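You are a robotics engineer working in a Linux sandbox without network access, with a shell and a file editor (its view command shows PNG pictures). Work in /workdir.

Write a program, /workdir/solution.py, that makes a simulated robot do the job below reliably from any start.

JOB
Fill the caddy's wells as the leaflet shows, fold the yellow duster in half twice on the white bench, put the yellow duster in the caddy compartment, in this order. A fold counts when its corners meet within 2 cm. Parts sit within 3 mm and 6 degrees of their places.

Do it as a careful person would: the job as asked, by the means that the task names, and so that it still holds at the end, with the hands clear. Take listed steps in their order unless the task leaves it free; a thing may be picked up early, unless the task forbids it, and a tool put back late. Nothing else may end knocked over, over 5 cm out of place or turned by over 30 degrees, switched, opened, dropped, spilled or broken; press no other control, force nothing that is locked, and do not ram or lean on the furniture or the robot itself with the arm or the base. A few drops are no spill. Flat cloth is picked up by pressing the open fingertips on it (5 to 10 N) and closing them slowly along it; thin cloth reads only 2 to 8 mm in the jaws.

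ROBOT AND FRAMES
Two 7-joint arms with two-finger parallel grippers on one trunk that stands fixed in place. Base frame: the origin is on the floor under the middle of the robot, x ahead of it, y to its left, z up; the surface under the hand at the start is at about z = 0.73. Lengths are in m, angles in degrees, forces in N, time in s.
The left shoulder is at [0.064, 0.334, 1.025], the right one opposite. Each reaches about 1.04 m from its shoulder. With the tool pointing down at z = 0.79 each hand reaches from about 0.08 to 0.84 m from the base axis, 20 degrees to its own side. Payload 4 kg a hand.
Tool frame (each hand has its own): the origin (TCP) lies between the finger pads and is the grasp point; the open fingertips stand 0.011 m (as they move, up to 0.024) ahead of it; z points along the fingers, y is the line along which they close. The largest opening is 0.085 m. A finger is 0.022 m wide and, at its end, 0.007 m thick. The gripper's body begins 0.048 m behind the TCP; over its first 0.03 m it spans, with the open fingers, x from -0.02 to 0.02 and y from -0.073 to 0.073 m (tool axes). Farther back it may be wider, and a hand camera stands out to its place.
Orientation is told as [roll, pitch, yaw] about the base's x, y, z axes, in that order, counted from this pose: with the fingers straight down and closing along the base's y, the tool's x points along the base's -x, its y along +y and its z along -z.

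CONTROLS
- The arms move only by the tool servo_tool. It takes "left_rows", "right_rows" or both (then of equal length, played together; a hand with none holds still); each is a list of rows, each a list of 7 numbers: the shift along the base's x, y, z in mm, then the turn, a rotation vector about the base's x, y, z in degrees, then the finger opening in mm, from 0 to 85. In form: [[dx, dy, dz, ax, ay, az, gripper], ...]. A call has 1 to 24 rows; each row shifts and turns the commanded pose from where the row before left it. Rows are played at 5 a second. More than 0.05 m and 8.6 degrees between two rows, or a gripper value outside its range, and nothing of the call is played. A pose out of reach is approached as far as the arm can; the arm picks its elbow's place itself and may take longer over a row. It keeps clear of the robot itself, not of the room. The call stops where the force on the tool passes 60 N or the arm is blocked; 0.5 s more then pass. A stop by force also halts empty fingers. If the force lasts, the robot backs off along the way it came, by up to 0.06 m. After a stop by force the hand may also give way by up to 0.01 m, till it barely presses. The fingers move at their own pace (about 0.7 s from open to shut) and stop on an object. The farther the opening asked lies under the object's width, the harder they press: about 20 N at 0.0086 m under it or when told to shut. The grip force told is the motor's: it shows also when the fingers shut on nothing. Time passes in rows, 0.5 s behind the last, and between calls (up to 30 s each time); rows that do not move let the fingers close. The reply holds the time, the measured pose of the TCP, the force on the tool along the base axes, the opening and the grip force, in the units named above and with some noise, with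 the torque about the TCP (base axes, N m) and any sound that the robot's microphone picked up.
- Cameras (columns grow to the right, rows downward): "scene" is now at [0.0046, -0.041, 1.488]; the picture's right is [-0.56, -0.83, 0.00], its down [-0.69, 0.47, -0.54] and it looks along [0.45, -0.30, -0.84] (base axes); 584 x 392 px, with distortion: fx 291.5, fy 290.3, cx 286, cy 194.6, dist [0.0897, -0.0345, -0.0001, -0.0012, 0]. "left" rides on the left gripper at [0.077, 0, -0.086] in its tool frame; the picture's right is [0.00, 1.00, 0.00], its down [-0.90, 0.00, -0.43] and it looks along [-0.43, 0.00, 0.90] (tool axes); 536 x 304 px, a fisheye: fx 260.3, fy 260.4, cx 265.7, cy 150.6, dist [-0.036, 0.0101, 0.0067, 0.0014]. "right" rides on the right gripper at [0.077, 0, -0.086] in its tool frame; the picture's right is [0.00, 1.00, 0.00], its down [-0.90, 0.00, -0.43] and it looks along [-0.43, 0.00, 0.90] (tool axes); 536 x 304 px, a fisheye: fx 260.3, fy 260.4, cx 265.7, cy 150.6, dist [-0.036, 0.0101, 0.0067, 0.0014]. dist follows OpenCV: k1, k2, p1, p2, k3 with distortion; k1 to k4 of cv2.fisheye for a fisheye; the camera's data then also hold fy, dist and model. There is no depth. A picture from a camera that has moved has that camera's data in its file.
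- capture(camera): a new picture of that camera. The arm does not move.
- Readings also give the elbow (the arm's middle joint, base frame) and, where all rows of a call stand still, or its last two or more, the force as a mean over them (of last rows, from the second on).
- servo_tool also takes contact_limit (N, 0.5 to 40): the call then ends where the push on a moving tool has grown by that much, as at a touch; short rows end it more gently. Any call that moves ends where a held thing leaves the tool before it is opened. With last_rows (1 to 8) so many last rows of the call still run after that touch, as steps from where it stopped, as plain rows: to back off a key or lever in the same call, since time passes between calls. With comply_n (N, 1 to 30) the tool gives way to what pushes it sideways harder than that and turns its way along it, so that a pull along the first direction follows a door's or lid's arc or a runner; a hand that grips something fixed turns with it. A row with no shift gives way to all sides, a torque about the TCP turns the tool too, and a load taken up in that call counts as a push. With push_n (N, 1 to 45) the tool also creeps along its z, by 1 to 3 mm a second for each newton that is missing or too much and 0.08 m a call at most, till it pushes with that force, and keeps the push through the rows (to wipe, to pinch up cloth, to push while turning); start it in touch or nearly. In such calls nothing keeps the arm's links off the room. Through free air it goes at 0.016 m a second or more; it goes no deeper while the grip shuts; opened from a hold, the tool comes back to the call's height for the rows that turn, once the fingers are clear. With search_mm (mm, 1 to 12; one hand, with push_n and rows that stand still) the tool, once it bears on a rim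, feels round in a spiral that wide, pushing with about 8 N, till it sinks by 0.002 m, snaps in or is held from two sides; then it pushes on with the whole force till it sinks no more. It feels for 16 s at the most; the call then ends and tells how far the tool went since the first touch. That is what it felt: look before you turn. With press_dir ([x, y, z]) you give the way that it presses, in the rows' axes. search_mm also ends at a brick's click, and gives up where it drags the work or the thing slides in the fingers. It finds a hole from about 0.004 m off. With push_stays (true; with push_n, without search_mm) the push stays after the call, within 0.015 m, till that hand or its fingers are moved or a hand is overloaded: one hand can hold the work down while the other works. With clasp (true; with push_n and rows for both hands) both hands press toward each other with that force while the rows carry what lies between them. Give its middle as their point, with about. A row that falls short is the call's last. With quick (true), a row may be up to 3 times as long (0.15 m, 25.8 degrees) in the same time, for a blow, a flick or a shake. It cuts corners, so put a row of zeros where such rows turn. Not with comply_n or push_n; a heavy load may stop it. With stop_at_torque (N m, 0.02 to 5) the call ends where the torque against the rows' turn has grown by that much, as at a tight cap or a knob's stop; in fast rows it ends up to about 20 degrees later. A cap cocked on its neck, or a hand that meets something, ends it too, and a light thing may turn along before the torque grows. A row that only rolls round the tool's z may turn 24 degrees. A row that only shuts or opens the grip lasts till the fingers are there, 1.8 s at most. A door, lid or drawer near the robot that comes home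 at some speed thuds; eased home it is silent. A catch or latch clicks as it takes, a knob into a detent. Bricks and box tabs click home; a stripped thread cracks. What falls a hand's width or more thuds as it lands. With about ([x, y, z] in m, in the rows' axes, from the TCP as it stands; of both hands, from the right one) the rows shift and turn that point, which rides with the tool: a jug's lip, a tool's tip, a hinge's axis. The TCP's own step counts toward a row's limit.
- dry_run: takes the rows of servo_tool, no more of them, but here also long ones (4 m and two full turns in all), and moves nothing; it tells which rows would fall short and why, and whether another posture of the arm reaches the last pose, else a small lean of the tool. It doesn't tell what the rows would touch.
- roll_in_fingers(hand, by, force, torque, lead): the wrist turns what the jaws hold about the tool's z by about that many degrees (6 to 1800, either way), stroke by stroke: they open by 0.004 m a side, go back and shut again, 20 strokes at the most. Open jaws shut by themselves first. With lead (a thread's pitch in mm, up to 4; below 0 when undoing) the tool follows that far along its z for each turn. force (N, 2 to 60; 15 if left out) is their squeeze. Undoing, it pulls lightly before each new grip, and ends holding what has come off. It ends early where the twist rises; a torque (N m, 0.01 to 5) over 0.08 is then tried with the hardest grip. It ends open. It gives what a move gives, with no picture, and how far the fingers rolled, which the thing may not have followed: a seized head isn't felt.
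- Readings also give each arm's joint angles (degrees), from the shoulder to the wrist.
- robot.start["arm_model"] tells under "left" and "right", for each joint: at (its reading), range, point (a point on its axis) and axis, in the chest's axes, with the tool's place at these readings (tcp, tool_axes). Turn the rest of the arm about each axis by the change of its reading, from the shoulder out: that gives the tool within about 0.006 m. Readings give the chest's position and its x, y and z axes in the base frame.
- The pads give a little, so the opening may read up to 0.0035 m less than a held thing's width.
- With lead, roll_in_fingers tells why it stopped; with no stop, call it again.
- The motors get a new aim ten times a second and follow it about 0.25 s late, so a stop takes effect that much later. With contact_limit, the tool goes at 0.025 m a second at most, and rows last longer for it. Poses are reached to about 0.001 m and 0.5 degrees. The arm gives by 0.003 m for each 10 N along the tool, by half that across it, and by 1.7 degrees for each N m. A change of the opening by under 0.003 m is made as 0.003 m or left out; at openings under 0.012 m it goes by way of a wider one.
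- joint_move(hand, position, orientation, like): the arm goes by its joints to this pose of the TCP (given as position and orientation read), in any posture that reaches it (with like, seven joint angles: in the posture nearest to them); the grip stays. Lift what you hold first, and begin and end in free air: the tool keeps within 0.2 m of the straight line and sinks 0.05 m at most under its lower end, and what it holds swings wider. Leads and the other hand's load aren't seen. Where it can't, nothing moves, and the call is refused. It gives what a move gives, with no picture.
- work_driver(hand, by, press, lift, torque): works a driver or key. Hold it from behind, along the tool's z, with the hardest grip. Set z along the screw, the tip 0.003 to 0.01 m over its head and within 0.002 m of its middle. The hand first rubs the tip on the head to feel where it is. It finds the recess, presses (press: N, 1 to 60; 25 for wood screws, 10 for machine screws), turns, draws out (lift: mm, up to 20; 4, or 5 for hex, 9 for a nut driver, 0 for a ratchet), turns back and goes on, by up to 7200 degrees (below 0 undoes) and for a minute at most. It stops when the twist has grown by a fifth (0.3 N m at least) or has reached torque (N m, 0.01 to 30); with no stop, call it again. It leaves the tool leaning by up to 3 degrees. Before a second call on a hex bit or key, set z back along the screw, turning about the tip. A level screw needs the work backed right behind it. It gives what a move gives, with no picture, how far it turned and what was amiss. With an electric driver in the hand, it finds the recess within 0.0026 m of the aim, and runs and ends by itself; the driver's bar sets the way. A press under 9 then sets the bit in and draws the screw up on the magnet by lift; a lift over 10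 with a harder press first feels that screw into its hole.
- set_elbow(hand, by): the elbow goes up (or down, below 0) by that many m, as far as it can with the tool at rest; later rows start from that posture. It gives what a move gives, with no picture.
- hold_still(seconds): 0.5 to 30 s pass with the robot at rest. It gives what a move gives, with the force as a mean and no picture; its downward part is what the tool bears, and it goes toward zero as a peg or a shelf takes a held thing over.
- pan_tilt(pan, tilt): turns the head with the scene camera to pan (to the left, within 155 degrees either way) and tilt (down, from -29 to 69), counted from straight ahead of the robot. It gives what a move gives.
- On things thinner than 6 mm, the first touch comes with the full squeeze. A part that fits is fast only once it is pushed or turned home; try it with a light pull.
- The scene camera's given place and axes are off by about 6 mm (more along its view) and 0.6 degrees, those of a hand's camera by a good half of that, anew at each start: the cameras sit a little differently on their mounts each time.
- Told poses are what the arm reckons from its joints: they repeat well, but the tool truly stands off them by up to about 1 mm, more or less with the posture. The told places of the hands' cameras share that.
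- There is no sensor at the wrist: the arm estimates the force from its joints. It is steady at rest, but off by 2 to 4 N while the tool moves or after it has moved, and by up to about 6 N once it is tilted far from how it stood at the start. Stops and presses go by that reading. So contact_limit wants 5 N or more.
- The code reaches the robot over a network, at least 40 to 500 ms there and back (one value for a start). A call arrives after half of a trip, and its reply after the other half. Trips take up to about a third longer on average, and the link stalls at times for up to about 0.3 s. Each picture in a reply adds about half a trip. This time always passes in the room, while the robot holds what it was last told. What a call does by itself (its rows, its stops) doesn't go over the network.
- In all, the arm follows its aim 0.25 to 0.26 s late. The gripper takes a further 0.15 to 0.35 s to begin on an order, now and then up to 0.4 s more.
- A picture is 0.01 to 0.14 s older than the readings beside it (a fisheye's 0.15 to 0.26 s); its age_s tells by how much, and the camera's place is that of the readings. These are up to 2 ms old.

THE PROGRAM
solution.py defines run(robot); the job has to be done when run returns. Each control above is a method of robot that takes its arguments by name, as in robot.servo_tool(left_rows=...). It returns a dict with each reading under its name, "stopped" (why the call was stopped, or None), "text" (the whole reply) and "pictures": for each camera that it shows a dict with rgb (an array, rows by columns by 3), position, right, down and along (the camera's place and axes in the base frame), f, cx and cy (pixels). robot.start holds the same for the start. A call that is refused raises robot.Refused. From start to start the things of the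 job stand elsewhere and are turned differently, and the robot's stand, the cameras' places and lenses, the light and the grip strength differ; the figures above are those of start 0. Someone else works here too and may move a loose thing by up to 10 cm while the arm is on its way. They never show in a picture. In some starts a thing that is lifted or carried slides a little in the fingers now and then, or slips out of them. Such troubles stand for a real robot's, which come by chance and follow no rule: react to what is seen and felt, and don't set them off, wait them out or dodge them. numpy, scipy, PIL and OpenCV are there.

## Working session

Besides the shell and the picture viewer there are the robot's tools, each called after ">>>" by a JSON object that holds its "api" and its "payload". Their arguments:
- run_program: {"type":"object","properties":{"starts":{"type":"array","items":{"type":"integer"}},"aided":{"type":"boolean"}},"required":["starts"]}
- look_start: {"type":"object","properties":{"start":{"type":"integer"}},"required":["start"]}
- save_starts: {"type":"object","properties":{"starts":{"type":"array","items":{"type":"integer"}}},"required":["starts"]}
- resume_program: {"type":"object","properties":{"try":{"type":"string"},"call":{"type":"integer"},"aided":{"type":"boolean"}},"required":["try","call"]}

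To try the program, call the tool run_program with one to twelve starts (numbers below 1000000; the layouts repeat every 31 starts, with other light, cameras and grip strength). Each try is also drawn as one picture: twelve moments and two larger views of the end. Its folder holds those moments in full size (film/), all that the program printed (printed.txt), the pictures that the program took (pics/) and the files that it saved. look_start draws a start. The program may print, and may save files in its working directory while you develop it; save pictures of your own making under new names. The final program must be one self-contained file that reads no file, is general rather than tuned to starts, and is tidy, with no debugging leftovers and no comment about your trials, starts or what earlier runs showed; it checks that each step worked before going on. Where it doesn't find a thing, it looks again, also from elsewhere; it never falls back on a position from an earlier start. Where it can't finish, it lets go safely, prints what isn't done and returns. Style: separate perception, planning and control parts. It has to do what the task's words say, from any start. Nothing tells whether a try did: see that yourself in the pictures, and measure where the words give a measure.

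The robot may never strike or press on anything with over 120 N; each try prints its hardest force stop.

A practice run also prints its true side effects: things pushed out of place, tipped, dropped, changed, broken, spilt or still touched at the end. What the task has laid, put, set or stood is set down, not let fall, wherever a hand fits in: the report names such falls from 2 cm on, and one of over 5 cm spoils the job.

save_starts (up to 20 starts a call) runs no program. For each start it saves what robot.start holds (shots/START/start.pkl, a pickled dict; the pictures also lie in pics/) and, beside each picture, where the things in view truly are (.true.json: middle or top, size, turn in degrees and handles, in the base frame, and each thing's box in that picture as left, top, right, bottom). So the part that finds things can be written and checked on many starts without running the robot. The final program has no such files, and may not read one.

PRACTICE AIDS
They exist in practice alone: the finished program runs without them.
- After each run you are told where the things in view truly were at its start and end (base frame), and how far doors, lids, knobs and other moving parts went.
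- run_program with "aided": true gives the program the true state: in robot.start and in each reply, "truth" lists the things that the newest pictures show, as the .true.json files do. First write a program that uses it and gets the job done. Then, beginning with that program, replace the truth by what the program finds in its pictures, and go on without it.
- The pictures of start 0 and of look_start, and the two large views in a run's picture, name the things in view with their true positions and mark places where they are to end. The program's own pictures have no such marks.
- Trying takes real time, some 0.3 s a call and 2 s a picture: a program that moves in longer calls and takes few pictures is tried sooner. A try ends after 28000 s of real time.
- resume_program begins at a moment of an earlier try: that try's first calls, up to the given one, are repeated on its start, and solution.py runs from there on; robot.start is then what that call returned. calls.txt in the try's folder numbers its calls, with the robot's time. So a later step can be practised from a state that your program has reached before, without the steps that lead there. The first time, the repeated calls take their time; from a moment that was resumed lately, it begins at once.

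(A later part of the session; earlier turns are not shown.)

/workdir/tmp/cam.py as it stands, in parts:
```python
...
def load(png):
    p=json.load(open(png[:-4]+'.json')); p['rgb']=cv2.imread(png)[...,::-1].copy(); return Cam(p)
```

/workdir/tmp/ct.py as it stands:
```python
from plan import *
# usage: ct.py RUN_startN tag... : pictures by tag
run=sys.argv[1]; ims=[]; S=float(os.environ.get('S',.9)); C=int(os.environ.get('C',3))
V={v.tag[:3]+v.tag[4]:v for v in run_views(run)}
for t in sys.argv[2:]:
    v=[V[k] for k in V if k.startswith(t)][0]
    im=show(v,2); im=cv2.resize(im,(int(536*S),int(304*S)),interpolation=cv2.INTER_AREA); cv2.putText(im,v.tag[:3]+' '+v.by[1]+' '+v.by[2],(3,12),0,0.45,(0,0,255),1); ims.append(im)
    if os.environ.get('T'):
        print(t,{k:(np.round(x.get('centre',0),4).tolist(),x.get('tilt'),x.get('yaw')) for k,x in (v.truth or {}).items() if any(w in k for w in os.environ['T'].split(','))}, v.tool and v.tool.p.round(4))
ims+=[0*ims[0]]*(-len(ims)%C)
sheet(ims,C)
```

>>> {"api": "run_program", "payload": {"starts": [435,436,439,440,441,447,450,453,454,460,461,462], "aided": true}}

```text
start 435: the program ran to its end; ended at 736 s after 485 calls; force stops 0; side effects: none; picture: runs/045_start435/film.png
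truly, at the start (base frame, m): wooden caddy middle [0.352, -0.287, 0.752], turned 88.0 degrees; green wax pot middle [0.541, -0.376, 0.752], turned 41.0 degrees; orange polish bottle middle [0.411, -0.096, 0.777], turned -179.0 degrees; blue polish bottle middle [0.642, -0.033, 0.768], turned 83.0 degrees; white swab tube middle [0.521, -0.048, 0.764], turned -32.0 degrees; red buffing brush middle [0.354, -0.093, 0.775], turned -44.0 degrees; yellow duster middle [0.419, -0.504, 0.73], its own corners [[0.291, -0.373, 0.731], [0.286, -0.622, 0.731], [0.539, -0.629, 0.731], [0.543, -0.38, 0.73]], 100% lying open; white bench top [0.497, -0.377, 0.73], turned -90.0 degrees; caddy compartment top [0.378, -0.288, 0.745], turned 88.0 degrees; door middle [0.822, 0.45, 0.999], turned to 0.0 degrees (shut 0.0, open 100.0); door lever middle [0.822, 0.161, 1.021], turned to -0.0 degrees (shut 0.0, open 40.0)
truly, at the end (base frame, m): wooden caddy middle [0.352, -0.288, 0.752], turned 88.0 degrees; green wax pot middle [0.257, -0.374, 0.769], turned 88.0 degrees; orange polish bottle middle [0.259, -0.322, 0.785], turned 89.0 degrees; blue polish bottle middle [0.26, -0.275, 0.785], turned 86.0 degrees; white swab tube middle [0.261, -0.231, 0.781], turned 95.0 degrees; red buffing brush middle [0.263, -0.188, 0.783], turned -33.0 degrees; yellow duster middle [0.383, -0.293, 0.752], its own corners [[0.325, -0.358, 0.747], [0.33, -0.359, 0.746], [0.334, -0.355, 0.746], [0.332, -0.351, 0.748]], 25% lying open; white bench top [0.497, -0.377, 0.73], turned -90.0 degrees; caddy compartment top [0.378, -0.288, 0.745], turned 88.0 degrees
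truly, parts that move: door turns from 0 (shut) to 100 (open) degrees: 0 at the start, 0 to 0 on the way, 0 at the end; door lever turns from 0 (shut) to 40 (open) degrees: -0 at the start, -0 to -0 on the way, -0 at the end; light switch rocker turns from -7 (shut) to 7 (open) degrees: 7 at the start, 7 to 7 on the way, 7 at the end
Done.

start 436: the program ran to its end; ended at 759 s after 449 calls; force stops 0; side effects: none; picture: runs/045_start436/film.png
truly, at the start (base frame, m): wooden caddy middle [0.429, 0.079, 0.752], turned -45.0 degrees; green wax pot middle [0.595, 0.13, 0.761], turned 44.0 degrees; orange polish bottle middle [0.691, 0.091, 0.769], turned 111.0 degrees; blue polish bottle middle [0.387, 0.252, 0.768], turned -53.0 degrees; white swab tube middle [0.528, 0.381, 0.764], turned 61.0 degrees; red buffing brush middle [0.641, 0.055, 0.766], turned 117.0 degrees; yellow duster middle [0.687, -0.095, 0.73], its own corners [[0.504, -0.093, 0.731], [0.678, -0.273, 0.731], [0.861, -0.099, 0.731], [0.688, 0.08, 0.73]], 100% lying open; white bench top [0.653, 0.049, 0.73], turned -45.0 degrees; caddy compartment top [0.41, 0.061, 0.745], turned -45.0 degrees; polishing project board middle [0.459, 0.11, 0.734], turned -45.0 degrees; door lever middle [0.503, 0.66, 1.021], turned to -0.0 degrees (shut 0.0, open 40.0); polishing kit leaflet middle [0.766, 0.204, 0.863], turned -45.0 degrees
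truly, at the end (base frame, m): wooden caddy middle [0.429, 0.079, 0.752], turned -45.0 degrees; green wax pot middle [0.43, 0.208, 0.769], turned -46.0 degrees; orange polish bottle middle [0.467, 0.17, 0.785], turned -47.0 degrees; blue polish bottle middle [0.501, 0.137, 0.785], turned -45.0 degrees; white swab tube middle [0.532, 0.106, 0.781], turned -44.0 degrees; red buffing brush middle [0.562, 0.076, 0.783], turned 126.0 degrees; yellow duster middle [0.414, 0.049, 0.751], its own corners [[0.42, -0.037, 0.747], [0.424, -0.035, 0.747], [0.424, -0.03, 0.746], [0.421, -0.027, 0.748]], 27% lying open; white bench top [0.653, 0.049, 0.73], turned -45.0 degrees; caddy compartment top [0.41, 0.061, 0.745], turned -45.0 degrees; door lever middle [0.503, 0.66, 1.021], turned to -0.0 degrees (shut 0.0, open 40.0); polishing project board middle [0.459, 0.109, 0.734], turned -45.0 degrees; light switch rocker middle [0.731, 0.377, 1.193], turned to 7.0 degrees (shut -7.0, open 7.0)
truly, parts that move: door lever turns from 0 (shut) to 40 (open) degrees: -0 at the start, -0 to -0 on the way, -0 at the end; light switch rocker turns from -7 (shut) to 7 (open) degrees: 7 at the start, 7 to 7 on the way, 7 at the end
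Done.

start 439: the program ran to its end; ended at 698 s after 453 calls; force stops 0; side effects: none; picture: runs/045_start439/film.png
truly, at the start (base frame, m): wooden caddy middle [0.524, -0.027, 0.752], turned 52.0 degrees; green wax pot middle [0.4, 0.176, 0.761], turned -137.0 degrees; orange polish bottle middle [0.674, 0.102, 0.777], turned -123.0 degrees; blue polish bottle middle [0.454, 0.232, 0.777], turned -1.0 degrees; white swab tube middle [0.554, 0.341, 0.764], turned 157.0 degrees; red buffing brush middle [0.437, 0.125, 0.775], turned -113.0 degrees; yellow duster middle [0.723, -0.131, 0.73], its own corners [[0.54, -0.129, 0.731], [0.713, -0.308, 0.731], [0.897, -0.135, 0.731], [0.723, 0.045, 0.731]], 100% lying open; white bench top [0.689, 0.014, 0.73], turned -45.0 degrees; caddy compartment top [0.545, -0.043, 0.745], turned 52.0 degrees; polishing project board middle [0.479, 0.078, 0.734], turned -46.0 degrees; polishing kit leaflet middle [0.801, 0.169, 0.863], turned -45.0 degrees; door lever middle [0.538, 0.625, 1.021], turned to -0.0 degrees (shut 0.0, open 40.0)
truly, at the end (base frame, m): wooden caddy middle [0.526, -0.028, 0.752], turned 53.0 degrees; green wax pot middle [0.399, -0.043, 0.769], turned 52.0 degrees; orange polish bottle middle [0.431, -0.002, 0.785], turned 55.0 degrees; blue polish bottle middle [0.459, 0.036, 0.785], turned 53.0 degrees; white swab tube middle [0.486, 0.071, 0.781], turned 57.0 degrees; red buffing brush middle [0.512, 0.105, 0.783], turned -74.0 degrees; yellow duster middle [0.547, -0.055, 0.751], its own corners [[0.461, -0.067, 0.747], [0.465, -0.072, 0.747], [0.469, -0.069, 0.746], [0.471, -0.066, 0.748]], 26% lying open; white bench top [0.689, 0.014, 0.73], turned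 -45.0 degrees; caddy compartment top [0.547, -0.044, 0.745], turned 53.0 degrees; door lever middle [0.538, 0.625, 1.021], turned to -0.0 degrees (shut 0.0, open 40.0); polishing project board middle [0.479, 0.078, 0.734], turned -46.0 degrees; light switch rocker middle [0.766, 0.342, 1.193], turned to 7.0 degrees (shut -7.0, open 7.0); door middle [0.334, 0.829, 0.999], turned to 0.0 degrees (shut 0.0, open 100.0)
truly, parts that move: door lever turns from 0 (shut) to 40 (open) degrees: -0 at the start, -0 to -0 on the way, -0 at the end; door turns from 0 (shut) to 100 (open) degrees: 0 at the start, 0 to 0 on the way, 0 at the end; light switch rocker turns from -7 (shut) to 7 (open) degrees: 7 at the start, 7 to 7 on the way, 7 at the end
Done.

start 440: the program ran to its end; ended at 311 s after 215 calls; force stops 0; side effects: none; picture: runs/045_start440/film.png
truly, at the start (base frame, m): wooden caddy middle [0.395, 0.069, 0.752], turned -139.0 degrees; green wax pot middle [0.518, 0.237, 0.761], turned -45.0 degrees; orange polish bottle middle [0.68, 0.077, 0.744], turned 38.0 degrees; blue polish bottle middle [0.637, 0.041, 0.768], turned -30.0 degrees; white swab tube middle [0.513, 0.354, 0.764], turned 151.0 degrees; red buffing brush middle [0.574, 0.421, 0.766], turned 15.0 degrees; yellow duster middle [0.696, -0.146, 0.73], its own corners [[0.514, -0.165, 0.731], [0.707, -0.323, 0.731], [0.869, -0.13, 0.731], [0.676, 0.027, 0.731]], 100% lying open; white bench top [0.653, 0.049, 0.73], turned -45.0 degrees; caddy compartment top [0.378, 0.089, 0.745], turned -139.0 degrees; light switch rocker middle [0.731, 0.377, 1.193], turned to 7.0 degrees (shut -7.0, open 7.0); polishing kit leaflet middle [0.766, 0.204, 0.863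], turned -45.0 degrees; polishing project board middle [0.459, 0.11, 0.734], turned -45.0 degrees; door lever middle [0.502, 0.66, 1.021], turned to -0.0 degrees (shut 0.0, open 40.0)
truly, at the end (base frame, m): wooden caddy middle [0.395, 0.069, 0.752], turned -139.0 degrees; green wax pot middle [0.523, 0.059, 0.769], turned -138.0 degrees; orange polish bottle middle [0.348, 0.061, 0.783], turned 35.0 degrees; blue polish bottle middle [0.341, 0.132, 0.783], turned -40.0 degrees; white swab tube middle [0.513, 0.354, 0.764], turned 151.0 degrees; red buffing brush middle [0.574, 0.421, 0.766], turned 15.0 degrees; yellow duster middle [0.696, -0.146, 0.73], its own corners [[0.514, -0.165, 0.731], [0.707, -0.323, 0.731], [0.869, -0.13, 0.731], [0.676, 0.027, 0.731]], 100% lying open; white bench top [0.653, 0.049, 0.73], turned -45.0 degrees; caddy compartment top [0.378, 0.089, 0.745], turned -139.0 degrees; door lever middle [0.502, 0.66, 1.021], turned to -0.0 degrees (shut 0.0, open 40.0); polishing project board middle [0.459, 0.11, 0.734], turned -45.0 degrees; light switch rocker middle [0.731, 0.377, 1.193], turned to 7.0 degrees (shut -7.0, open 7.0)
truly, parts that move: light switch rocker turns from -7 (shut) to 7 (open) degrees: 7 at the start, 7 to 7 on the way, 7 at the end; door lever turns from 0 (shut) to 40 (open) degrees: -0 at the start, -0 to -0 on the way, -0 at the end
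orange polish bottle: the right hand did not get there: the arm fell short
Stopped: the right hand did not get there: the arm fell short
Not done: fill the caddy's wells; fold the duster in half; fold it in half again; put it in the compartment

start 441: the program ran to its end; ended at 587 s after 400 calls; force stops 0; side effects: none; picture: runs/045_start441/film.png
truly, at the start (base frame, m): wooden caddy middle [0.445, 0.058, 0.752], turned -44.0 degrees; green wax pot middle [0.743, 0.022, 0.753], turned -23.0 degrees; orange polish bottle middle [0.685, 0.061, 0.768], turned -157.0 degrees; blue polish bottle middle [0.476, 0.245, 0.777], turned -67.0 degrees; white swab tube middle [0.607, 0.146, 0.773], turned -44.0 degrees; red buffing brush middle [0.582, 0.331, 0.766], turned -157.0 degrees; yellow duster middle [0.723, -0.131, 0.73], its own corners [[0.54, -0.129, 0.731], [0.713, -0.308, 0.731], [0.897, -0.135, 0.731], [0.723, 0.045, 0.73]], 100% lying open; white bench top [0.689, 0.014, 0.73], turned -45.0 degrees; caddy compartment top [0.427, 0.04, 0.745], turned -44.0 degrees; polishing project board middle [0.474, 0.09, 0.734], turned -44.0 degrees; light switch rocker middle [0.766, 0.342, 1.193], turned to 7.0 degrees (shut -7.0, open 7.0); polishing kit leaflet middle [0.801, 0.169, 0.863], turned -45.0 degrees
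truly, at the end (base frame, m): wooden caddy middle [0.445, 0.058, 0.752], turned -44.0 degrees; green wax pot middle [0.444, 0.187, 0.769], turned -44.0 degrees; orange polish bottle middle [0.482, 0.151, 0.785], turned -48.0 degrees; blue polish bottle middle [0.516, 0.117, 0.785], turned -42.0 degrees; white swab tube middle [0.548, 0.087, 0.781], turned -42.0 degrees; red buffing brush middle [0.579, 0.058, 0.783], turned 33.0 degrees; yellow duster middle [0.43, 0.027, 0.751], its own corners [[0.439, -0.059, 0.747], [0.44, -0.054, 0.746], [0.44, -0.051, 0.746], [0.437, -0.049, 0.749]], 26% lying open; white bench top [0.689, 0.014, 0.73], turned -45.0 degrees; caddy compartment top [0.428, 0.04, 0.745], turned -44.0 degrees; door lever middle [0.538, 0.625, 1.021], turned to -0.0 degrees (shut 0.0, open 40.0); polishing project board middle [0.475, 0.09, 0.734], turned -44.0 degrees; light switch rocker middle [0.766, 0.342, 1.193], turned to 7.0 degrees (shut -7.0, open 7.0); door middle [0.334, 0.829, 0.999], turned to 0.0 degrees (shut 0.0, open 100.0)
truly, parts that move: light switch rocker turns from -7 (shut) to 7 (open) degrees: 7 at the start, 7 to 7 on the way, 7 at the end; door lever turns from 0 (shut) to 40 (open) degrees: -0 at the start, -0 to -0 on the way, -0 at the end; door turns from 0 (shut) to 100 (open) degrees: 0 at the start, 0 to 0 on the way, 0 at the end
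Done.

start 447: the program ran to its end; ended at 477 s after 287 calls; force stops 0; side effects: none; picture: runs/045_start447/film.png
truly, at the start (base frame, m): wooden caddy middle [0.457, -0.042, 0.752], turned -37.0 degrees; green wax pot middle [0.618, 0.072, 0.761], turned 21.0 degrees; orange polish bottle middle [0.717, 0.004, 0.768], turned -50.0 degrees; blue polish bottle middle [0.511, 0.173, 0.777], turned -45.0 degrees; white swab tube middle [0.524, 0.262, 0.764], turned -98.0 degrees; red buffing brush middle [0.609, 0.258, 0.766], turned -169.0 degrees; yellow duster middle [0.74, -0.233, 0.73], its own corners [[0.558, -0.212, 0.731], [0.712, -0.408, 0.731], [0.912, -0.254, 0.731], [0.758, -0.058, 0.731]], 100% lying open; white bench top [0.689, -0.057, 0.73], turned -45.0 degrees; caddy compartment top [0.441, -0.063, 0.745], turned -37.0 degrees; light switch rocker middle [0.766, 0.271, 1.193], turned to 7.0 degrees (shut -7.0, open 7.0); polishing project board middle [0.494, 0.004, 0.734], turned -45.0 degrees; polishing kit leaflet middle [0.801, 0.098, 0.863], turned -45.0 degrees; door lever middle [0.538, 0.554, 1.021], turned to -0.0 degrees (shut 0.0, open 40.0)
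truly, at the end (base frame, m): wooden caddy middle [0.458, -0.043, 0.752], turned -37.0 degrees; green wax pot middle [0.44, 0.085, 0.769], turned -38.0 degrees; orange polish bottle middle [0.482, 0.053, 0.785], turned -38.0 degrees; blue polish bottle middle [0.521, 0.025, 0.785], turned -38.0 degrees; white swab tube middle [0.556, -0.002, 0.781], turned -31.0 degrees; red buffing brush middle [0.524, 0.07, 0.77], turned 79.0 degrees; yellow duster middle [0.74, -0.233, 0.73], its own corners [[0.558, -0.212, 0.731], [0.712, -0.408, 0.731], [0.912, -0.254, 0.731], [0.758, -0.058, 0.731]], 100% lying open; white bench top [0.689, -0.057, 0.73], turned -45.0 degrees; caddy compartment top [0.442, -0.064, 0.745], turned -37.0 degrees; door lever middle [0.538, 0.554, 1.021], turned to -0.0 degrees (shut 0.0, open 40.0); polishing project board middle [0.494, 0.003, 0.734], turned -45.0 degrees; light switch rocker middle [0.766, 0.271, 1.193], turned to 7.0 degrees (shut -7.0, open 7.0)
truly, parts that move: light switch rocker turns from -7 (shut) to 7 (open) degrees: 7 at the start, 7 to 7 on the way, 7 at the end; door lever turns from 0 (shut) to 40 (open) degrees: -0 at the start, -0 to -0 on the way, -0 at the end
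red buffing brush: the left hand did not get there: stopped in row 19 (left hand): the held thing left the tool; the commanded pose is now the measured one
Stopped: there is no way to take the red buffing brush
Not done: fill the caddy's wells; fold the duster in half; fold it in half again; put it in the compartment

start 450: the program ran to its end; ended at 886 s after 536 calls; force stops 0; side effects: none; picture: runs/045_start450/film.png
truly, at the start (base frame, m): wooden caddy middle [0.482, 0.051, 0.752], turned -49.0 degrees; green wax pot middle [0.592, 0.264, 0.761], turned -133.0 degrees; orange polish bottle middle [0.727, 0.129, 0.777], turned 131.0 degrees; blue polish bottle middle [0.514, 0.272, 0.777], turned 147.0 degrees; white swab tube middle [0.588, 0.335, 0.743], turned -45.0 degrees; red buffing brush middle [0.613, 0.168, 0.775], turned 152.0 degrees; yellow duster middle [0.756, -0.168, 0.73], its own corners [[0.573, -0.18, 0.731], [0.76, -0.346, 0.731], [0.929, -0.159, 0.731], [0.743, 0.006, 0.731]], 100% lying open; white bench top [0.724, 0.049, 0.73], turned -45.0 degrees; caddy compartment top [0.463, 0.034, 0.745], turned -49.0 degrees; polishing project board middle [0.53, 0.11, 0.734], turned -45.0 degrees; door lever middle [0.573, 0.66, 1.021], turned to -0.0 degrees (shut 0.0, open 40.0); polishing kit leaflet middle [0.836, 0.204, 0.863], turned -45.0 degrees
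truly, at the end (base frame, m): wooden caddy middle [0.482, 0.05, 0.752], turned -49.0 degrees; green wax pot middle [0.491, 0.178, 0.769], turned -48.0 degrees; orange polish bottle middle [0.525, 0.139, 0.785], turned -50.0 degrees; blue polish bottle middle [0.557, 0.102, 0.785], turned -49.0 degrees; white swab tube middle [0.587, 0.07, 0.781], turned -47.0 degrees; red buffing brush middle [0.614, 0.038, 0.783], turned -158.0 degrees; yellow duster middle [0.462, 0.022, 0.751], its own corners [[0.461, -0.065, 0.747], [0.462, -0.06, 0.746], [0.462, -0.058, 0.746], [0.46, -0.054, 0.749]], 25% lying open; white bench top [0.724, 0.049, 0.73], turned -45.0 degrees; caddy compartment top [0.462, 0.032, 0.745], turned -49.0 degrees; door middle [0.369, 0.864, 0.999], turned to 0.0 degrees (shut 0.0, open 100.0); door lever middle [0.573, 0.66, 1.021], turned to -0.0 degrees (shut 0.0, open 40.0)
truly, parts that move: door lever turns from 0 (shut) to 40 (open) degrees: -0 at the start, -0 to -0 on the way, -0 at the end; door turns from 0 (shut) to 100 (open) degrees: 0 at the start, 0 to 0 on the way, 0 at the end
white swab tube: it is not in the fingers
Done.

start 453: the program ran to its end; ended at 628 s after 417 calls; force stops 0; side effects: none; picture: runs/045_start453/film.png
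truly, at the start (base frame, m): wooden caddy middle [0.511, -0.021, 0.752], turned 147.0 degrees; green wax pot middle [0.523, 0.328, 0.752], turned 32.0 degrees; orange polish bottle middle [0.632, 0.134, 0.777], turned -131.0 degrees; blue polish bottle middle [0.45, 0.202, 0.777], turned 92.0 degrees; white swab tube middle [0.557, 0.286, 0.764], turned 134.0 degrees; red buffing brush middle [0.759, 0.035, 0.766], turned -139.0 degrees; yellow duster middle [0.723, -0.131, 0.73], its own corners [[0.54, -0.129, 0.731], [0.713, -0.308, 0.731], [0.897, -0.135, 0.731], [0.723, 0.045, 0.731]], 100% lying open; white bench top [0.689, 0.014, 0.73], turned -45.0 degrees; caddy compartment top [0.526, 0.001, 0.745], turned 147.0 degrees; polishing project board middle [0.494, 0.074, 0.734], turned -45.0 degrees; door lever middle [0.538, 0.625, 1.021], turned to -0.0 degrees (shut 0.0, open 40.0); polishing kit leaflet middle [0.801, 0.169, 0.863], turned -45.0 degrees
truly, at the end (base frame, m): wooden caddy middle [0.511, -0.021, 0.752], turned 146.0 degrees; green wax pot middle [0.535, -0.147, 0.769], turned 147.0 degrees; orange polish bottle middle [0.492, -0.118, 0.785], turned 150.0 degrees; blue polish bottle middle [0.451, -0.092, 0.785], turned 145.0 degrees; white swab tube middle [0.414, -0.068, 0.781], turned 148.0 degrees; red buffing brush middle [0.379, -0.044, 0.783], turned -159.0 degrees; yellow duster middle [0.536, 0.003, 0.751], its own corners [[0.553, -0.08, 0.747], [0.559, -0.077, 0.747], [0.556, -0.073, 0.746], [0.555, -0.071, 0.749]], 26% lying open; white bench top [0.689, 0.014, 0.73], turned -45.0 degrees; caddy compartment top [0.525, 0.001, 0.745], turned 146.0 degrees; door lever middle [0.538, 0.625, 1.021], turned to -0.0 degrees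 (shut 0.0, open 40.0); polishing project board middle [0.494, 0.074, 0.734], turned -45.0 degrees; light switch rocker middle [0.766, 0.342, 1.193], turned to 7.0 degrees (shut -7.0, open 7.0); door middle [0.334, 0.829, 0.999], turned to 0.0 degrees (shut 0.0, open 100.0)
truly, parts that move: door lever turns from 0 (shut) to 40 (open) degrees: -0 at the start, -0 to -0 on the way, -0 at the end; door turns from 0 (shut) to 100 (open) degrees: 0 at the start, 0 to 0 on the way, 0 at the end; light switch rocker turns from -7 (shut) to 7 (open) degrees: 7 at the start, 7 to 7 on the way, 7 at the end
Done.

start 454: the program ran to its end; ended at 837 s after 553 calls; force stops 0; side effects: none; picture: runs/045_start454/film.png
truly, at the start (base frame, m): wooden caddy middle [0.439, -0.015, 0.752], turned -43.0 degrees; green wax pot middle [0.544, 0.252, 0.752], turned 138.0 degrees; orange polish bottle middle [0.613, 0.067, 0.777], turned 123.0 degrees; blue polish bottle middle [0.68, -0.008, 0.744], turned 39.0 degrees; white swab tube middle [0.676, -0.042, 0.764], turned 30.0 degrees; red buffing brush middle [0.564, 0.108, 0.775], turned -43.0 degrees; yellow duster middle [0.723, -0.202, 0.73], its own corners [[0.54, -0.2, 0.731], [0.713, -0.379, 0.731], [0.897, -0.205, 0.731], [0.723, -0.026, 0.731]], 100% lying open; white bench top [0.689, -0.057, 0.73], turned -45.0 degrees; caddy compartment top [0.421, -0.034, 0.745], turned -43.0 degrees; polishing project board middle [0.468, 0.017, 0.734], turned -43.0 degrees; polishing kit leaflet middle [0.801, 0.098, 0.863], turned -45.0 degrees; door lever middle [0.538, 0.554, 1.021], turned to -0.0 degrees (shut 0.0, open 40.0)
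truly, at the end (base frame, m): wooden caddy middle [0.439, -0.015, 0.752], turned -43.0 degrees; green wax pot middle [0.436, 0.113, 0.769], turned -43.0 degrees; orange polish bottle middle [0.474, 0.077, 0.785], turned -42.0 degrees; blue polish bottle middle [0.51, 0.045, 0.785], turned -46.0 degrees; white swab tube middle [0.541, 0.014, 0.781], turned -40.0 degrees; red buffing brush middle [0.572, -0.014, 0.783], turned -43.0 degrees; yellow duster middle [0.421, -0.044, 0.751], its own corners [[0.43, -0.131, 0.747], [0.43, -0.126, 0.747], [0.429, -0.121, 0.746], [0.428, -0.123, 0.749]], 27% lying open; white bench top [0.689, -0.057, 0.73], turned -45.0 degrees; caddy compartment top [0.421, -0.034, 0.745], turned -43.0 degrees; door lever middle [0.538, 0.554, 1.021], turned to -0.0 degrees (shut 0.0, open 40.0); polishing project board middle [0.468, 0.016, 0.734], turned -43.0 degrees; light switch rocker middle [0.766, 0.271, 1.193], turned to 7.0 degrees (shut -7.0, open 7.0)
truly, parts that move: door lever turns from 0 (shut) to 40 (open) degrees: -0 at the start, -0 to -0 on the way, -0 at the end; light switch rocker turns from -7 (shut) to 7 (open) degrees: 7 at the start, 7 to 7 on the way, 7 at the end
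Done.

start 460: the program ran to its end; ended at 526 s after 414 calls; force stops 0; side effects: none; picture: runs/045_start460/film.png
truly, at the start (base frame, m): wooden caddy middle [0.499, 0.079, 0.752], turned -45.0 degrees; green wax pot middle [0.549, 0.262, 0.761], turned -132.0 degrees; orange polish bottle middle [0.725, 0.063, 0.745], turned 37.0 degrees; blue polish bottle middle [0.369, 0.172, 0.768], turned 139.0 degrees; white swab tube middle [0.671, 0.033, 0.764], turned 155.0 degrees; red buffing brush middle [0.572, 0.351, 0.766], turned -144.0 degrees; yellow duster middle [0.767, -0.145, 0.73], its own corners [[0.584, -0.129, 0.731], [0.743, -0.321, 0.731], [0.939, -0.163, 0.731], [0.781, 0.03, 0.731]], 100% lying open; white bench top [0.724, 0.049, 0.73], turned -45.0 degrees; caddy compartment top [0.481, 0.061, 0.745], turned -45.0 degrees; polishing project board middle [0.53, 0.11, 0.734], turned -45.0 degrees; polishing kit leaflet middle [0.836, 0.204, 0.863], turned -45.0 degrees
truly, at the end (base frame, m): wooden caddy middle [0.499, 0.079, 0.752], turned -45.0 degrees; green wax pot middle [0.5, 0.207, 0.769], turned -43.0 degrees; orange polish bottle middle [0.538, 0.171, 0.785], turned -47.0 degrees; blue polish bottle middle [0.369, 0.172, 0.768], turned 139.0 degrees; white swab tube middle [0.669, 0.03, 0.765], turned 155.0 degrees; red buffing brush middle [0.572, 0.351, 0.766], turned -144.0 degrees; yellow duster middle [0.767, -0.145, 0.73], its own corners [[0.584, -0.129, 0.731], [0.743, -0.321, 0.731], [0.939, -0.163, 0.731], [0.781, 0.03, 0.731]], 100% lying open; white bench top [0.724, 0.049, 0.73], turned -45.0 degrees; caddy compartment top [0.481, 0.061, 0.745], turned -45.0 degrees; door middle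 [0.369, 0.864, 0.999], turned to 0.0 degrees (shut 0.0, open 100.0); door lever middle [0.573, 0.66, 1.021], turned to -0.0 degrees (shut 0.0, open 40.0)
truly, parts that move: door lever turns from 0 (shut) to 40 (open) degrees: -0 at the start, -0 to -0 on the way, -0 at the end; door turns from 0 (shut) to 100 (open) degrees: 0 at the start, 0 to 0 on the way, 0 at the end
orange polish bottle: the fingers met something on the way down
blue polish bottle: it is not where it was seen
blue polish bottle: it is not where it was seen
blue polish bottle: it is not where it was seen
blue polish bottle: it is not where it was seen
blue polish bottle: it is not where it was seen
blue polish bottle: it is not where it was seen
blue polish bottle: it is not where it was seen
blue polish bottle: it is not where it was seen
blue polish bottle: it is not where it was seen
blue polish bottle: it is not where it was seen
blue polish bottle: it is not where it was seen
blue polish bottle: it is not where it was seen
Stopped: the blue polish bottle would not go into its well
Not done: fill the caddy's wells; fold the duster in half; fold it in half again; put it in the compartment

start 461: the program ran to its end; ended at 734 s after 455 calls; force stops 0; side effects: none; picture: runs/045_start461/film.png
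truly, at the start (base frame, m): wooden caddy middle [0.359, -0.147, 0.752], turned -90.0 degrees; green wax pot middle [0.537, 0.001, 0.756], turned 56.0 degrees; orange polish bottle middle [0.516, -0.116, 0.777], turned -138.0 degrees; blue polish bottle middle [0.641, -0.032, 0.768], turned 103.0 degrees; white swab tube middle [0.532, -0.234, 0.773], turned -52.0 degrees; red buffing brush middle [0.546, -0.335, 0.767], turned 66.0 degrees; yellow duster middle [0.419, -0.454, 0.73], its own corners [[0.291, -0.323, 0.731], [0.286, -0.572, 0.731], [0.539, -0.579, 0.731], [0.543, -0.33, 0.73]], 100% lying open; white bench top [0.497, -0.327, 0.73], turned -90.0 degrees; caddy compartment top [0.333, -0.147, 0.745], turned -90.0 degrees; polishing project board middle [0.402, -0.147, 0.734], turned -90.0 degrees; polishing kit leaflet middle [0.686, -0.297, 0.863], turned -90.0 degrees; primer can middle [0.717, -0.627, 0.809], turned -105.0 degrees; door lever middle [0.822, 0.211, 1.021], turned to -0.0 degrees (shut 0.0, open 40.0); silicone tub middle [0.697, -0.807, 0.78], turned -76.0 degrees
truly, at the end (base frame, m): wooden caddy middle [0.359, -0.147, 0.752], turned -90.0 degrees; green wax pot middle [0.451, -0.056, 0.769], turned -91.0 degrees; orange polish bottle middle [0.451, -0.108, 0.785], turned -91.0 degrees; blue polish bottle middle [0.452, -0.158, 0.785], turned -93.0 degrees; white swab tube middle [0.451, -0.202, 0.781], turned -88.0 degrees; red buffing brush middle [0.451, -0.244, 0.783], turned 84.0 degrees; yellow duster middle [0.325, -0.147, 0.752], its own corners [[0.275, -0.216, 0.747], [0.276, -0.218, 0.747], [0.279, -0.213, 0.746], [0.282, -0.208, 0.749]], 26% lying open; white bench top [0.497, -0.327, 0.73], turned -90.0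 degrees; caddy compartment top [0.333, -0.147, 0.745], turned -90.0 degrees
truly, parts that move: door lever turns from 0 (shut) to 40 (open) degrees: -0 at the start, -0 to -0 on the way, -0 at the end
Done.

start 462: the program ran to its end; ended at 657 s after 471 calls; force stops 0; side effects: none; picture: runs/045_start462/film.png
truly, at the start (base frame, m): wooden caddy middle [0.418, 0.131, 0.752], turned -135.0 degrees; green wax pot middle [0.509, 0.294, 0.761], turned 111.0 degrees; orange polish bottle middle [0.558, 0.24, 0.777], turned -136.0 degrees; blue polish bottle middle [0.447, 0.354, 0.777], turned -46.0 degrees; white swab tube middle [0.526, 0.382, 0.764], turned 10.0 degrees; red buffing brush middle [0.638, 0.127, 0.766], turned -71.0 degrees; yellow duster middle [0.687, -0.025, 0.73], its own corners [[0.504, -0.023, 0.731], [0.678, -0.202, 0.731], [0.861, -0.029, 0.731], [0.688, 0.151, 0.731]], 100% lying open; white bench top [0.653, 0.12, 0.73], turned -45.0 degrees; caddy compartment top [0.399, 0.15, 0.745], turned -135.0 degrees; light switch rocker middle [0.731, 0.448, 1.193], turned to 7.0 degrees (shut -7.0, open 7.0); door lever middle [0.503, 0.731, 1.021], turned to -0.0 degrees (shut 0.0, open 40.0); polishing kit leaflet middle [0.766, 0.275, 0.863], turned -45.0 degrees; polishing project board middle [0.428, 0.184, 0.734], turned -46.0 degrees
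truly, at the end (base frame, m): wooden caddy middle [0.418, 0.131, 0.752], turned -135.0 degrees; green wax pot middle [0.546, 0.13, 0.769], turned -134.0 degrees; orange polish bottle middle [0.509, 0.093, 0.785], turned -136.0 degrees; blue polish bottle middle [0.475, 0.058, 0.785], turned -137.0 degrees; white swab tube middle [0.444, 0.027, 0.781], turned -135.0 degrees; red buffing brush middle [0.414, -0.002, 0.783], turned -70.0 degrees; yellow duster middle [0.385, 0.145, 0.75], its own corners [[0.3, 0.135, 0.747], [0.301, 0.137, 0.746], [0.305, 0.137, 0.746], [0.31, 0.137, 0.749]], 27% lying open; white bench top [0.653, 0.12, 0.73], turned -45.0 degrees; caddy compartment top [0.399, 0.149, 0.745], turned -135.0 degrees; door middle [0.298, 0.935, 0.999], turned to 0.0 degrees (shut 0.0, open 100.0); door lever middle [0.503, 0.731, 1.021], turned to -0.0 degrees (shut 0.0, open 40.0)
truly, parts that move: light switch rocker turns from -7 (shut) to 7 (open) degrees: 7 at the start, 7 to 7 on the way, 7 at the end; door lever turns from 0 (shut) to 40 (open) degrees: -0 at the start, -0 to -0 on the way, -0 at the end; door turns from 0 (shut) to 100 (open) degrees: 0 at the start, 0 to 0 on the way, 0 at the end
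Done.
```

```bash
cd /workdir; python3 tmp/f3.py 045 | cut -c1-130; for s in 440 447 460; do echo == $s; grep -v "STOP.*force on the tool changed\|SEATED\|DOWN\|TWISTED None" runs/045_start$s/log.txt | cut -c1-250 | awk -v s=$s '{ if ((s==440 && $1>95) || (s==447 && $1>330) || (s==460 && $1>95 && $1<400)) print }'; done
```

```text
045 435 ask 0 dip 47 side -2 low 5.5 d 0.636 grip 14.5 w 2.0 h [17 14] shift [1 3] over [-1. -1.] bot 0.0  10 top 15 
045 436 ask 12 dip 70 side 11 low 5.2 d 0.729 grip 15.0 w 2.0 h [22 22] shift [6 5] over [0.  0.5] bot -9.0  9 top 16 
045 439 ask 0 dip 74 side 0 low 5.0 d 0.738 grip 15.5 w 1.9 h [21 20] shift [4 5] over [ 0. -2.] bot -9.0  8 top 16 
045 441 ask 12 dip 78 side 11 low 5.2 d 0.721 grip 11.5 w 2.0 h [23 21] shift [4 5] over [2.5 1. ] bot -12.0  9 top 17 
045 450 ask 12 dip 82 side 11 low 5.4 d 0.738 grip 16.5 w 2.0 h [25 27] shift [ 8 10] over [1.5 1. ] bot -7.0  9 top 15 
045 453 ask 12 dip 82 side 11 low 4.9 d 0.730 grip 17.0 w 2.0 h [26 21] shift [7 5] over [-1.  1.] bot -7.0  9 top 18 
045 454 ask 0 dip 63 side -1 low 5.6 d 0.737 grip 12.0 w 2.1 h [20 17] shift [5 5] over [ 5. -1.] bot -9.0  10 top 16 
045 461 ask 12 dip 46 side 8 low 4.5 d 0.646 grip 11.5 w 2.0 h [17 13] shift [2 3] over [0.  2.5] bot -1.0  10 top 18 
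045 462 ask 22 dip 81 side 21 low 5.3 d 0.723 grip 12.5 w 2.0 h [23 23] shift [5 7] over [1.  3.5] bot -11.0  9 top 17 
== 440
  99.5 TAKE green wax pot 0.5 [ 0.508  -0.3671  0.4571]
 117.6 LABEL green wax pot -4 (-3, 0, [0.395, 0.069], -139.0)
 117.6 TWIST left 0.0 4 0
 122.8 TAKE green wax pot 0.46 [ 0.851  -0.0361  0.3785]
 139.4 LABEL green wax pot 0 (1, 0, [0.395, 0.069], -139.0)
 139.4 MOVE blue polish bottle None left 15.3 0 [ 13.  47. -38.  92.  34.  53.  97.]
 147.6 TAKE blue polish bottle 0.74 [-0.139  -0.0166  0.1307]
 161.9 SIGHT 0.63 [-0.7377 -0.1617 -0.3033] 0.0 0.4 0.0299
 179.8 PUT blue polish bottle 0.74 [-0.4401 -0.2778 -1.2068]
 179.8 MOVE orange polish bottle None left 11.2 0 [ 20.  15. -18. 116.   6.  50.  -2.]
 189.0 TAKE orange polish bottle 0.7 [-0.1929  0.1257 -0.6207]
 202.3 SIGHT 0.6 [-0.1679  1.0035  0.0015] 0.0 0.7 0.0288
 217.1 PUT orange polish bottle 0.72 [ 1.4729 -0.4129 -2.4385]
 243.9 CALIBRATED right 1.0
 243.9 MOVE orange polish bottle None right 9.5 40 [  62.   40.   31.   88.  -23.   59. -116.]
 254.9 TAKE orange polish bottle 0.65 [0.1014 0.2817 0.3107]
 274.0 SIGHT 0.46 [ 0.9707 -0.5927 -0.2995] 0.1 0.0 0.0288
 283.6 SHORT 192 [('right', array([0.3357, 0.0562, 0.8286]), array([0.3348, 0.0561, 0.8578]), array([ 95.,  44.,  19., 134., -57., -38., 175.]))] time: 283.6 left_position: [0.3845, 0.3877, 0.9998] left_orientation: [0.2, 0.3, 109.9] left_ft_force: [
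 285.9 DRY 195 right hand would fall short: row 3, 4, 5, 6, 7, 8, 9, 10 (row 3: the arm would meet the robot's body; short by 0.007 m and 6.0 degrees; another posture of the arm reaches the last pose)
 285.9 UNWIND (-221 230) [ 95.  44.  19. 134. -57. -38. 175.]
 288.2 SHORT 197 [('right', array([0.3357, 0.0562, 0.8287]), array([0.3357, 0.0562, 0.96  ]), array([ 95.,  44.,  19., 134., -57., -38., 175.]))] time: 288.2 left_position: [0.3846, 0.3877, 0.9998] left_orientation: [0.2, 0.3, 109.9] left_ft_force: [
 288.2 REARRANGE [ 95.  44.  19. 134. -57. -38. 175.]
 288.2 REFUSED it found no way there; nothing moved
 290.5 REARRANGED [ 95.  44.  19. 134. -57. -38. 175.] 
 293.4 SHORT 202 [('right', array([0.3376, 0.0578, 0.8495]), array([0.3471, 0.0601, 0.92  ]), array([104.,  38.,  42., 129., -58.,  -9., 172.]))] time: 293.4 left_position: [0.3846, 0.3878, 0.9998] left_orientation: [0.2, 0.3, 109.9] left_ft_force: [
 293.4 SETBACK the right hand did not get there: the arm fell short
 295.4 SHORT 204 [('right', array([0.3376, 0.0578, 0.8495]), array([0.3376, 0.0578, 0.9145]), array([104.,  38.,  42., 129., -58.,  -9., 172.]))] time: 295.4 left_position: [0.3845, 0.3877, 0.9998] left_orientation: [0.2, 0.3, 109.9] left_ft_force: [
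 295.4 DRY 205 right hand would fall short: row 3, 4, 5, 6, 7, 8, 9, 10 (row 3: the arm would meet the robot's body; short by 0.01 m and 8.0 degrees; another posture of the arm reaches the last pose)
 295.4 UNWIND (-219 230) [104.  38.  42. 129. -58.  -9. 172.]
 297.8 SHORT 207 [('right', array([0.3375, 0.0578, 0.8555]), array([0.3376, 0.0578, 0.96  ]), array([106.,  38.,  45., 129., -59.,  -7., 173.]))] time: 297.8 left_position: [0.3846, 0.3877, 0.9998] left_orientation: [0.2, 0.3, 109.9] left_ft_force: [
 297.8 REARRANGE [106.  38.  45. 129. -59.  -7. 173.]
 297.8 REFUSED it found no way there; nothing moved
 300.1 REARRANGED [106.  37.  45. 129. -59.  -7. 173.] 
 302.2 SHORT 212 [('right', array([0.3375, 0.0578, 0.8555]), array([0.3115, 0.0954, 0.92  ]), array([106.,  37.,  45., 129., -59.,  -7., 173.]))] time: 302.2 left_position: [0.3846, 0.3877, 0.9998] left_orientation: [0.2, 0.3, 109.9] left_ft_force: [
 302.2 SETBACK the right hand did not get there: the arm fell short
 302.2 EXC  self.search([], [last + 0.05 * left, last - 0.05 * left, last - 0.06 * ahead]) |     ~~~~~~~~~~~^^^^^^^^^^^^^^^^^^^^^^^^^^^^^^^^^^^^^^^^^^^^^^^^^^^^^^^^^^^^^^^^^^^ |   File "solution.py", line 1983, in search |     views.append(self.look_
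 310.4 END cpu 20
== 447
 338.4 LABEL white swab tube -112 (-51, 0, [0.458, -0.043], -37.0)
 338.4 TWIST left 5.0 112 12
 344.8 TAKE white swab tube 0.76 [ 0.9944  0.1966 -0.1105]
 365.7 LABEL white swab tube 84 (62, 0, [0.458, -0.043], -37.0)
 365.7 TWIST left 3.9 -84 6
 372.4 TAKE white swab tube 0.64 [-0.1293  0.8303  0.0478]
 391.6 LABEL white swab tube -28 (-22, 0, [0.458, -0.043], -37.0)
 391.6 TWIST left 0.0 28 0
 398.0 TAKE white swab tube 0.57 [-0.8294  0.6302 -0.0115]
 415.7 LABEL white swab tube 0 (6, 0, [0.458, -0.043], -37.0)
 415.7 MOVE red buffing brush 4 left 3.6 -6 [ 32.  57. -11.  53.  10.  71.  19.]
 428.7 TAKE red buffing brush 0.56 [ 1.2077 -0.453   0.1608]
 437.8 STOP 271 servo_tool stopped in row 19 (left hand): the held thing left the tool; the commanded pose is now the measured one
 442.4 SETBACK the left hand did not get there: stopped in row 19 (left hand): the held thing left the tool; the commanded pose is now the measured one
 471.5 SETBACK there is no way to take the red buffing brush
 471.5 EXC Traceback (most recent call last): |   File "solution.py", line 2610, in worked |     step(*arguments) |     ~~~~^^^^^^^^^^^^ |   File "solution.py", line 2010, in fill_all |     self.fill(part) |     ~~~~~~~~~^^^^^^ |   File "solution.py"
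 476.4 END cpu 25
== 460
 109.4 LABEL green wax pot 6 (8, 0, [0.499, 0.079], -45.0)
 109.4 TWIST left 0.0 -6 0
 113.8 TAKE green wax pot 0.5 [ 0.1946 -0.317   0.3786]
 128.8 LABEL green wax pot 2 (2, 0, [0.499, 0.079], -45.0)
 128.8 MOVE orange polish bottle None left 11.4 10 [ 11.  41. -14.  93.  12.  47.  30.]
 134.9 TAKE orange polish bottle 0.61 [ 0.5681 -0.6962 -0.3214]
 138.2 SETBACK the fingers met something on the way down
 149.8 MOVE orange polish bottle None left 11.4 10 [20. 60. -8. 34.  8. 77. 15.]
 156.0 TAKE orange polish bottle 0.63 [-0.3904  0.39    0.7373]
 168.4 SIGHT 0.64 [0.305  0.5925 0.2862] -4.1 0.5 0.0291
 182.8 PUT orange polish bottle 0.67 [ 0.1235  1.3064 -2.1615]
 182.8 MOVE orange polish bottle None left 7.6 -40 [ 25.  28. -10.  94.   6.  58.   4.]
 192.4 TAKE orange polish bottle 0.74 [-0.5612  0.5536  1.5969]
 205.8 SIGHT 0.68 [ 0.5288  0.1779 -0.1902] 0.2 0.7 0.0291
 221.8 PUT orange polish bottle 0.64 [-0.4286 -0.4953 -1.105 ]
 221.8 MOVE orange polish bottle 1 left 0.0 0 [ 27.  37. -11.  78.   7.  65.   1.]
 227.6 TAKE orange polish bottle 0.88 [-0.2082 -0.0778  0.3008]
 239.8 SIGHT 0.67 [-0.6411  0.4404 -0.0982] 0.2 1.3 0.0288
 255.7 LABEL orange polish bottle -166 (-170, 0, [0.499, 0.079], -45.0)
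 255.7 TWIST left 10.1 80 0
 261.2 TAKE orange polish bottle 0.73 [1.1613 0.4881 0.0557]
 280.3 LABEL orange polish bottle -106 (-92, 0, [0.499, 0.079], -45.0)
 280.3 TWIST left 5.0 106 12
 285.9 TAKE orange polish bottle 0.66 [0.3438 0.0206 0.189 ]
 306.5 LABEL orange polish bottle 16 (14, 0, [0.499, 0.079], -45.0)
 306.5 TWIST left 0.0 -16 0
 311.6 TAKE orange polish bottle 0.8 [ 0.7928  0.0738 -0.3076]
 328.8 LABEL orange polish bottle 0 (-2, 0, [0.499, 0.079], -45.0)
 328.8 MOVE blue polish bottle 2 left 2.6 0 [20. 44. -4. 82.  4. 54. 35.]
 336.0 TAKE blue polish bottle 0.26 [-0.5572  1.5938  0.1166]
 336.0 SETBACK it is not where it was seen
 345.3 MOVE blue polish bottle 2 left 1.2 -1 [ 30.  20.   1. 107.  -0.  53.  11.]
 351.9 TAKE blue polish bottle 0.15 [-0.4077  0.6043 -0.0969]
 351.9 SETBACK it is not where it was seen
 360.9 MOVE blue polish bottle 2 left 1.2 -1 [ 29.  20.  -0. 107.  -0.  53.  11.]
 367.5 TAKE blue polish bottle 0.14 [ 0.008   0.4895 -0.0637]
 367.5 SETBACK it is not where it was seen
 376.4 MOVE blue polish bottle 2 left 1.2 -1 [ 30.  20.   1. 107.  -0.  53.  11.]
 383.0 TAKE blue polish bottle 0.14 [-0.1254  0.3649 -0.1396]
 383.0 SETBACK it is not where it was seen
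 391.9 MOVE blue polish bottle 2 left 0.9 -7 [ 29.  20.  -1. 107.   0.  53.  11.]
 398.5 TAKE blue polish bottle 0.18 [ 0.0905  0.4592 -0.0915]
 398.5 SETBACK it is not where it was seen
```

```bash
cd /workdir && cat > tmp/tags.py <<'E'
from plan import *
run=sys.argv[1]; a,b=map(float,sys.argv[2:4])
for f in sorted(glob.glob(f'runs/{run}/v_*.pkl')):
    d=pickle.load(open(f,'rb'))
    if a<=d['time']<=b: print(f[-12:-4].lstrip('_v'),round(d['time']),d['by'][1],end=' | ')
print()
E
python3 tmp/tags.py 045_start447 425 480; python3 tmp/tags.py 045_start460 330 370;  python3 tmp/tags.py 045_start460 130 160; python3 tmp/tags.py 045_start440 240 300
```

```text
265_left 429 take | 278_left 455 look_over | 283_left 466 look_over | 286_left 472 look_over | 
248_left 336 take | 253_left 342 look_over | 256_left 345 look_over | 262_left 352 take | 267_left 358 look_over | 270_left 361 look_over | 276_left 368 take | 
105_left 135 take | 114_left 147 look_over | 117_left 150 look_over | 123_left 156 take | 
69_right 244 calibrate | 76_right 255 take | 86_right 274 carry_to | 93_right 284 check_put | 
```

```bash
cd /workdir && T=brush python3 tmp/ct.py 045_start447 278 283 286 && cp tmp/a.png tmp/b.png && T=blue,orange,tube python3 tmp/ct.py 045_start460 248 253 262 105 114 123 && python3 -c "
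import cv2,numpy as np
cv2.imwrite('tmp/a.png',np.vstack([cv2.imread('tmp/b.png'),cv2.imread('tmp/a.png')]))"
```

```text
278 {'red buffing brush': ([0.524, 0.07, 0.77], 50, 79.0)} [0.5732 0.292  0.9192]
283 {'red buffing brush': ([0.524, 0.07, 0.77], 50, 79.0)} [0.6442 0.222  0.9229]
286 {'red buffing brush': ([0.524, 0.07, 0.77], 50, 79.0)} [0.5653 0.2148 0.919 ]
248 {'orange polish bottle': ([0.538, 0.171, 0.785], 0, -47.0), 'blue polish bottle': ([0.369, 0.172, 0.768], 0, 139.0), 'white swab tube': ([0.669, 0.03, 0.765], 0, 155.0)} [0.3688 0.1697 0.8396]
253 {'orange polish bottle': ([0.538, 0.171, 0.785], 0, -47.0), 'blue polish bottle': ([0.369, 0.172, 0.768], 0, 139.0), 'white swab tube': ([0.669, 0.03, 0.765], 0, 155.0)} [0.3329 0.2053 0.9203]
262 {'orange polish bottle': ([0.538, 0.171, 0.785], 0, -47.0), 'blue polish bottle': ([0.369, 0.172, 0.768], 0, 139.0), 'white swab tube': ([0.669, 0.03, 0.765], 0, 155.0)} [0.3731 0.1678 0.843 ]
105 {'orange polish bottle': ([0.725, 0.063, 0.745], 90, 37.0), 'blue polish bottle': ([0.369, 0.172, 0.768], 0, 139.0), 'white swab tube': ([0.671, 0.033, 0.764], 0, 155.0)} [0.7197 0.0678 0.7973]
114 {'orange polish bottle': ([0.725, 0.063, 0.745], 90, 37.0), 'blue polish bottle': ([0.369, 0.172, 0.768], 0, 139.0), 'white swab tube': ([0.67, 0.032, 0.764], 0, 155.0)} [0.6665 0.1269 0.9205]
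123 {'orange polish bottle': ([0.725, 0.063, 0.745], 90, 37.0), 'blue polish bottle': ([0.369, 0.172, 0.768], 0, 139.0), 'white swab tube': ([0.67, 0.032, 0.764], 0, 155.0)} [0.7215 0.0668 0.7956]
```

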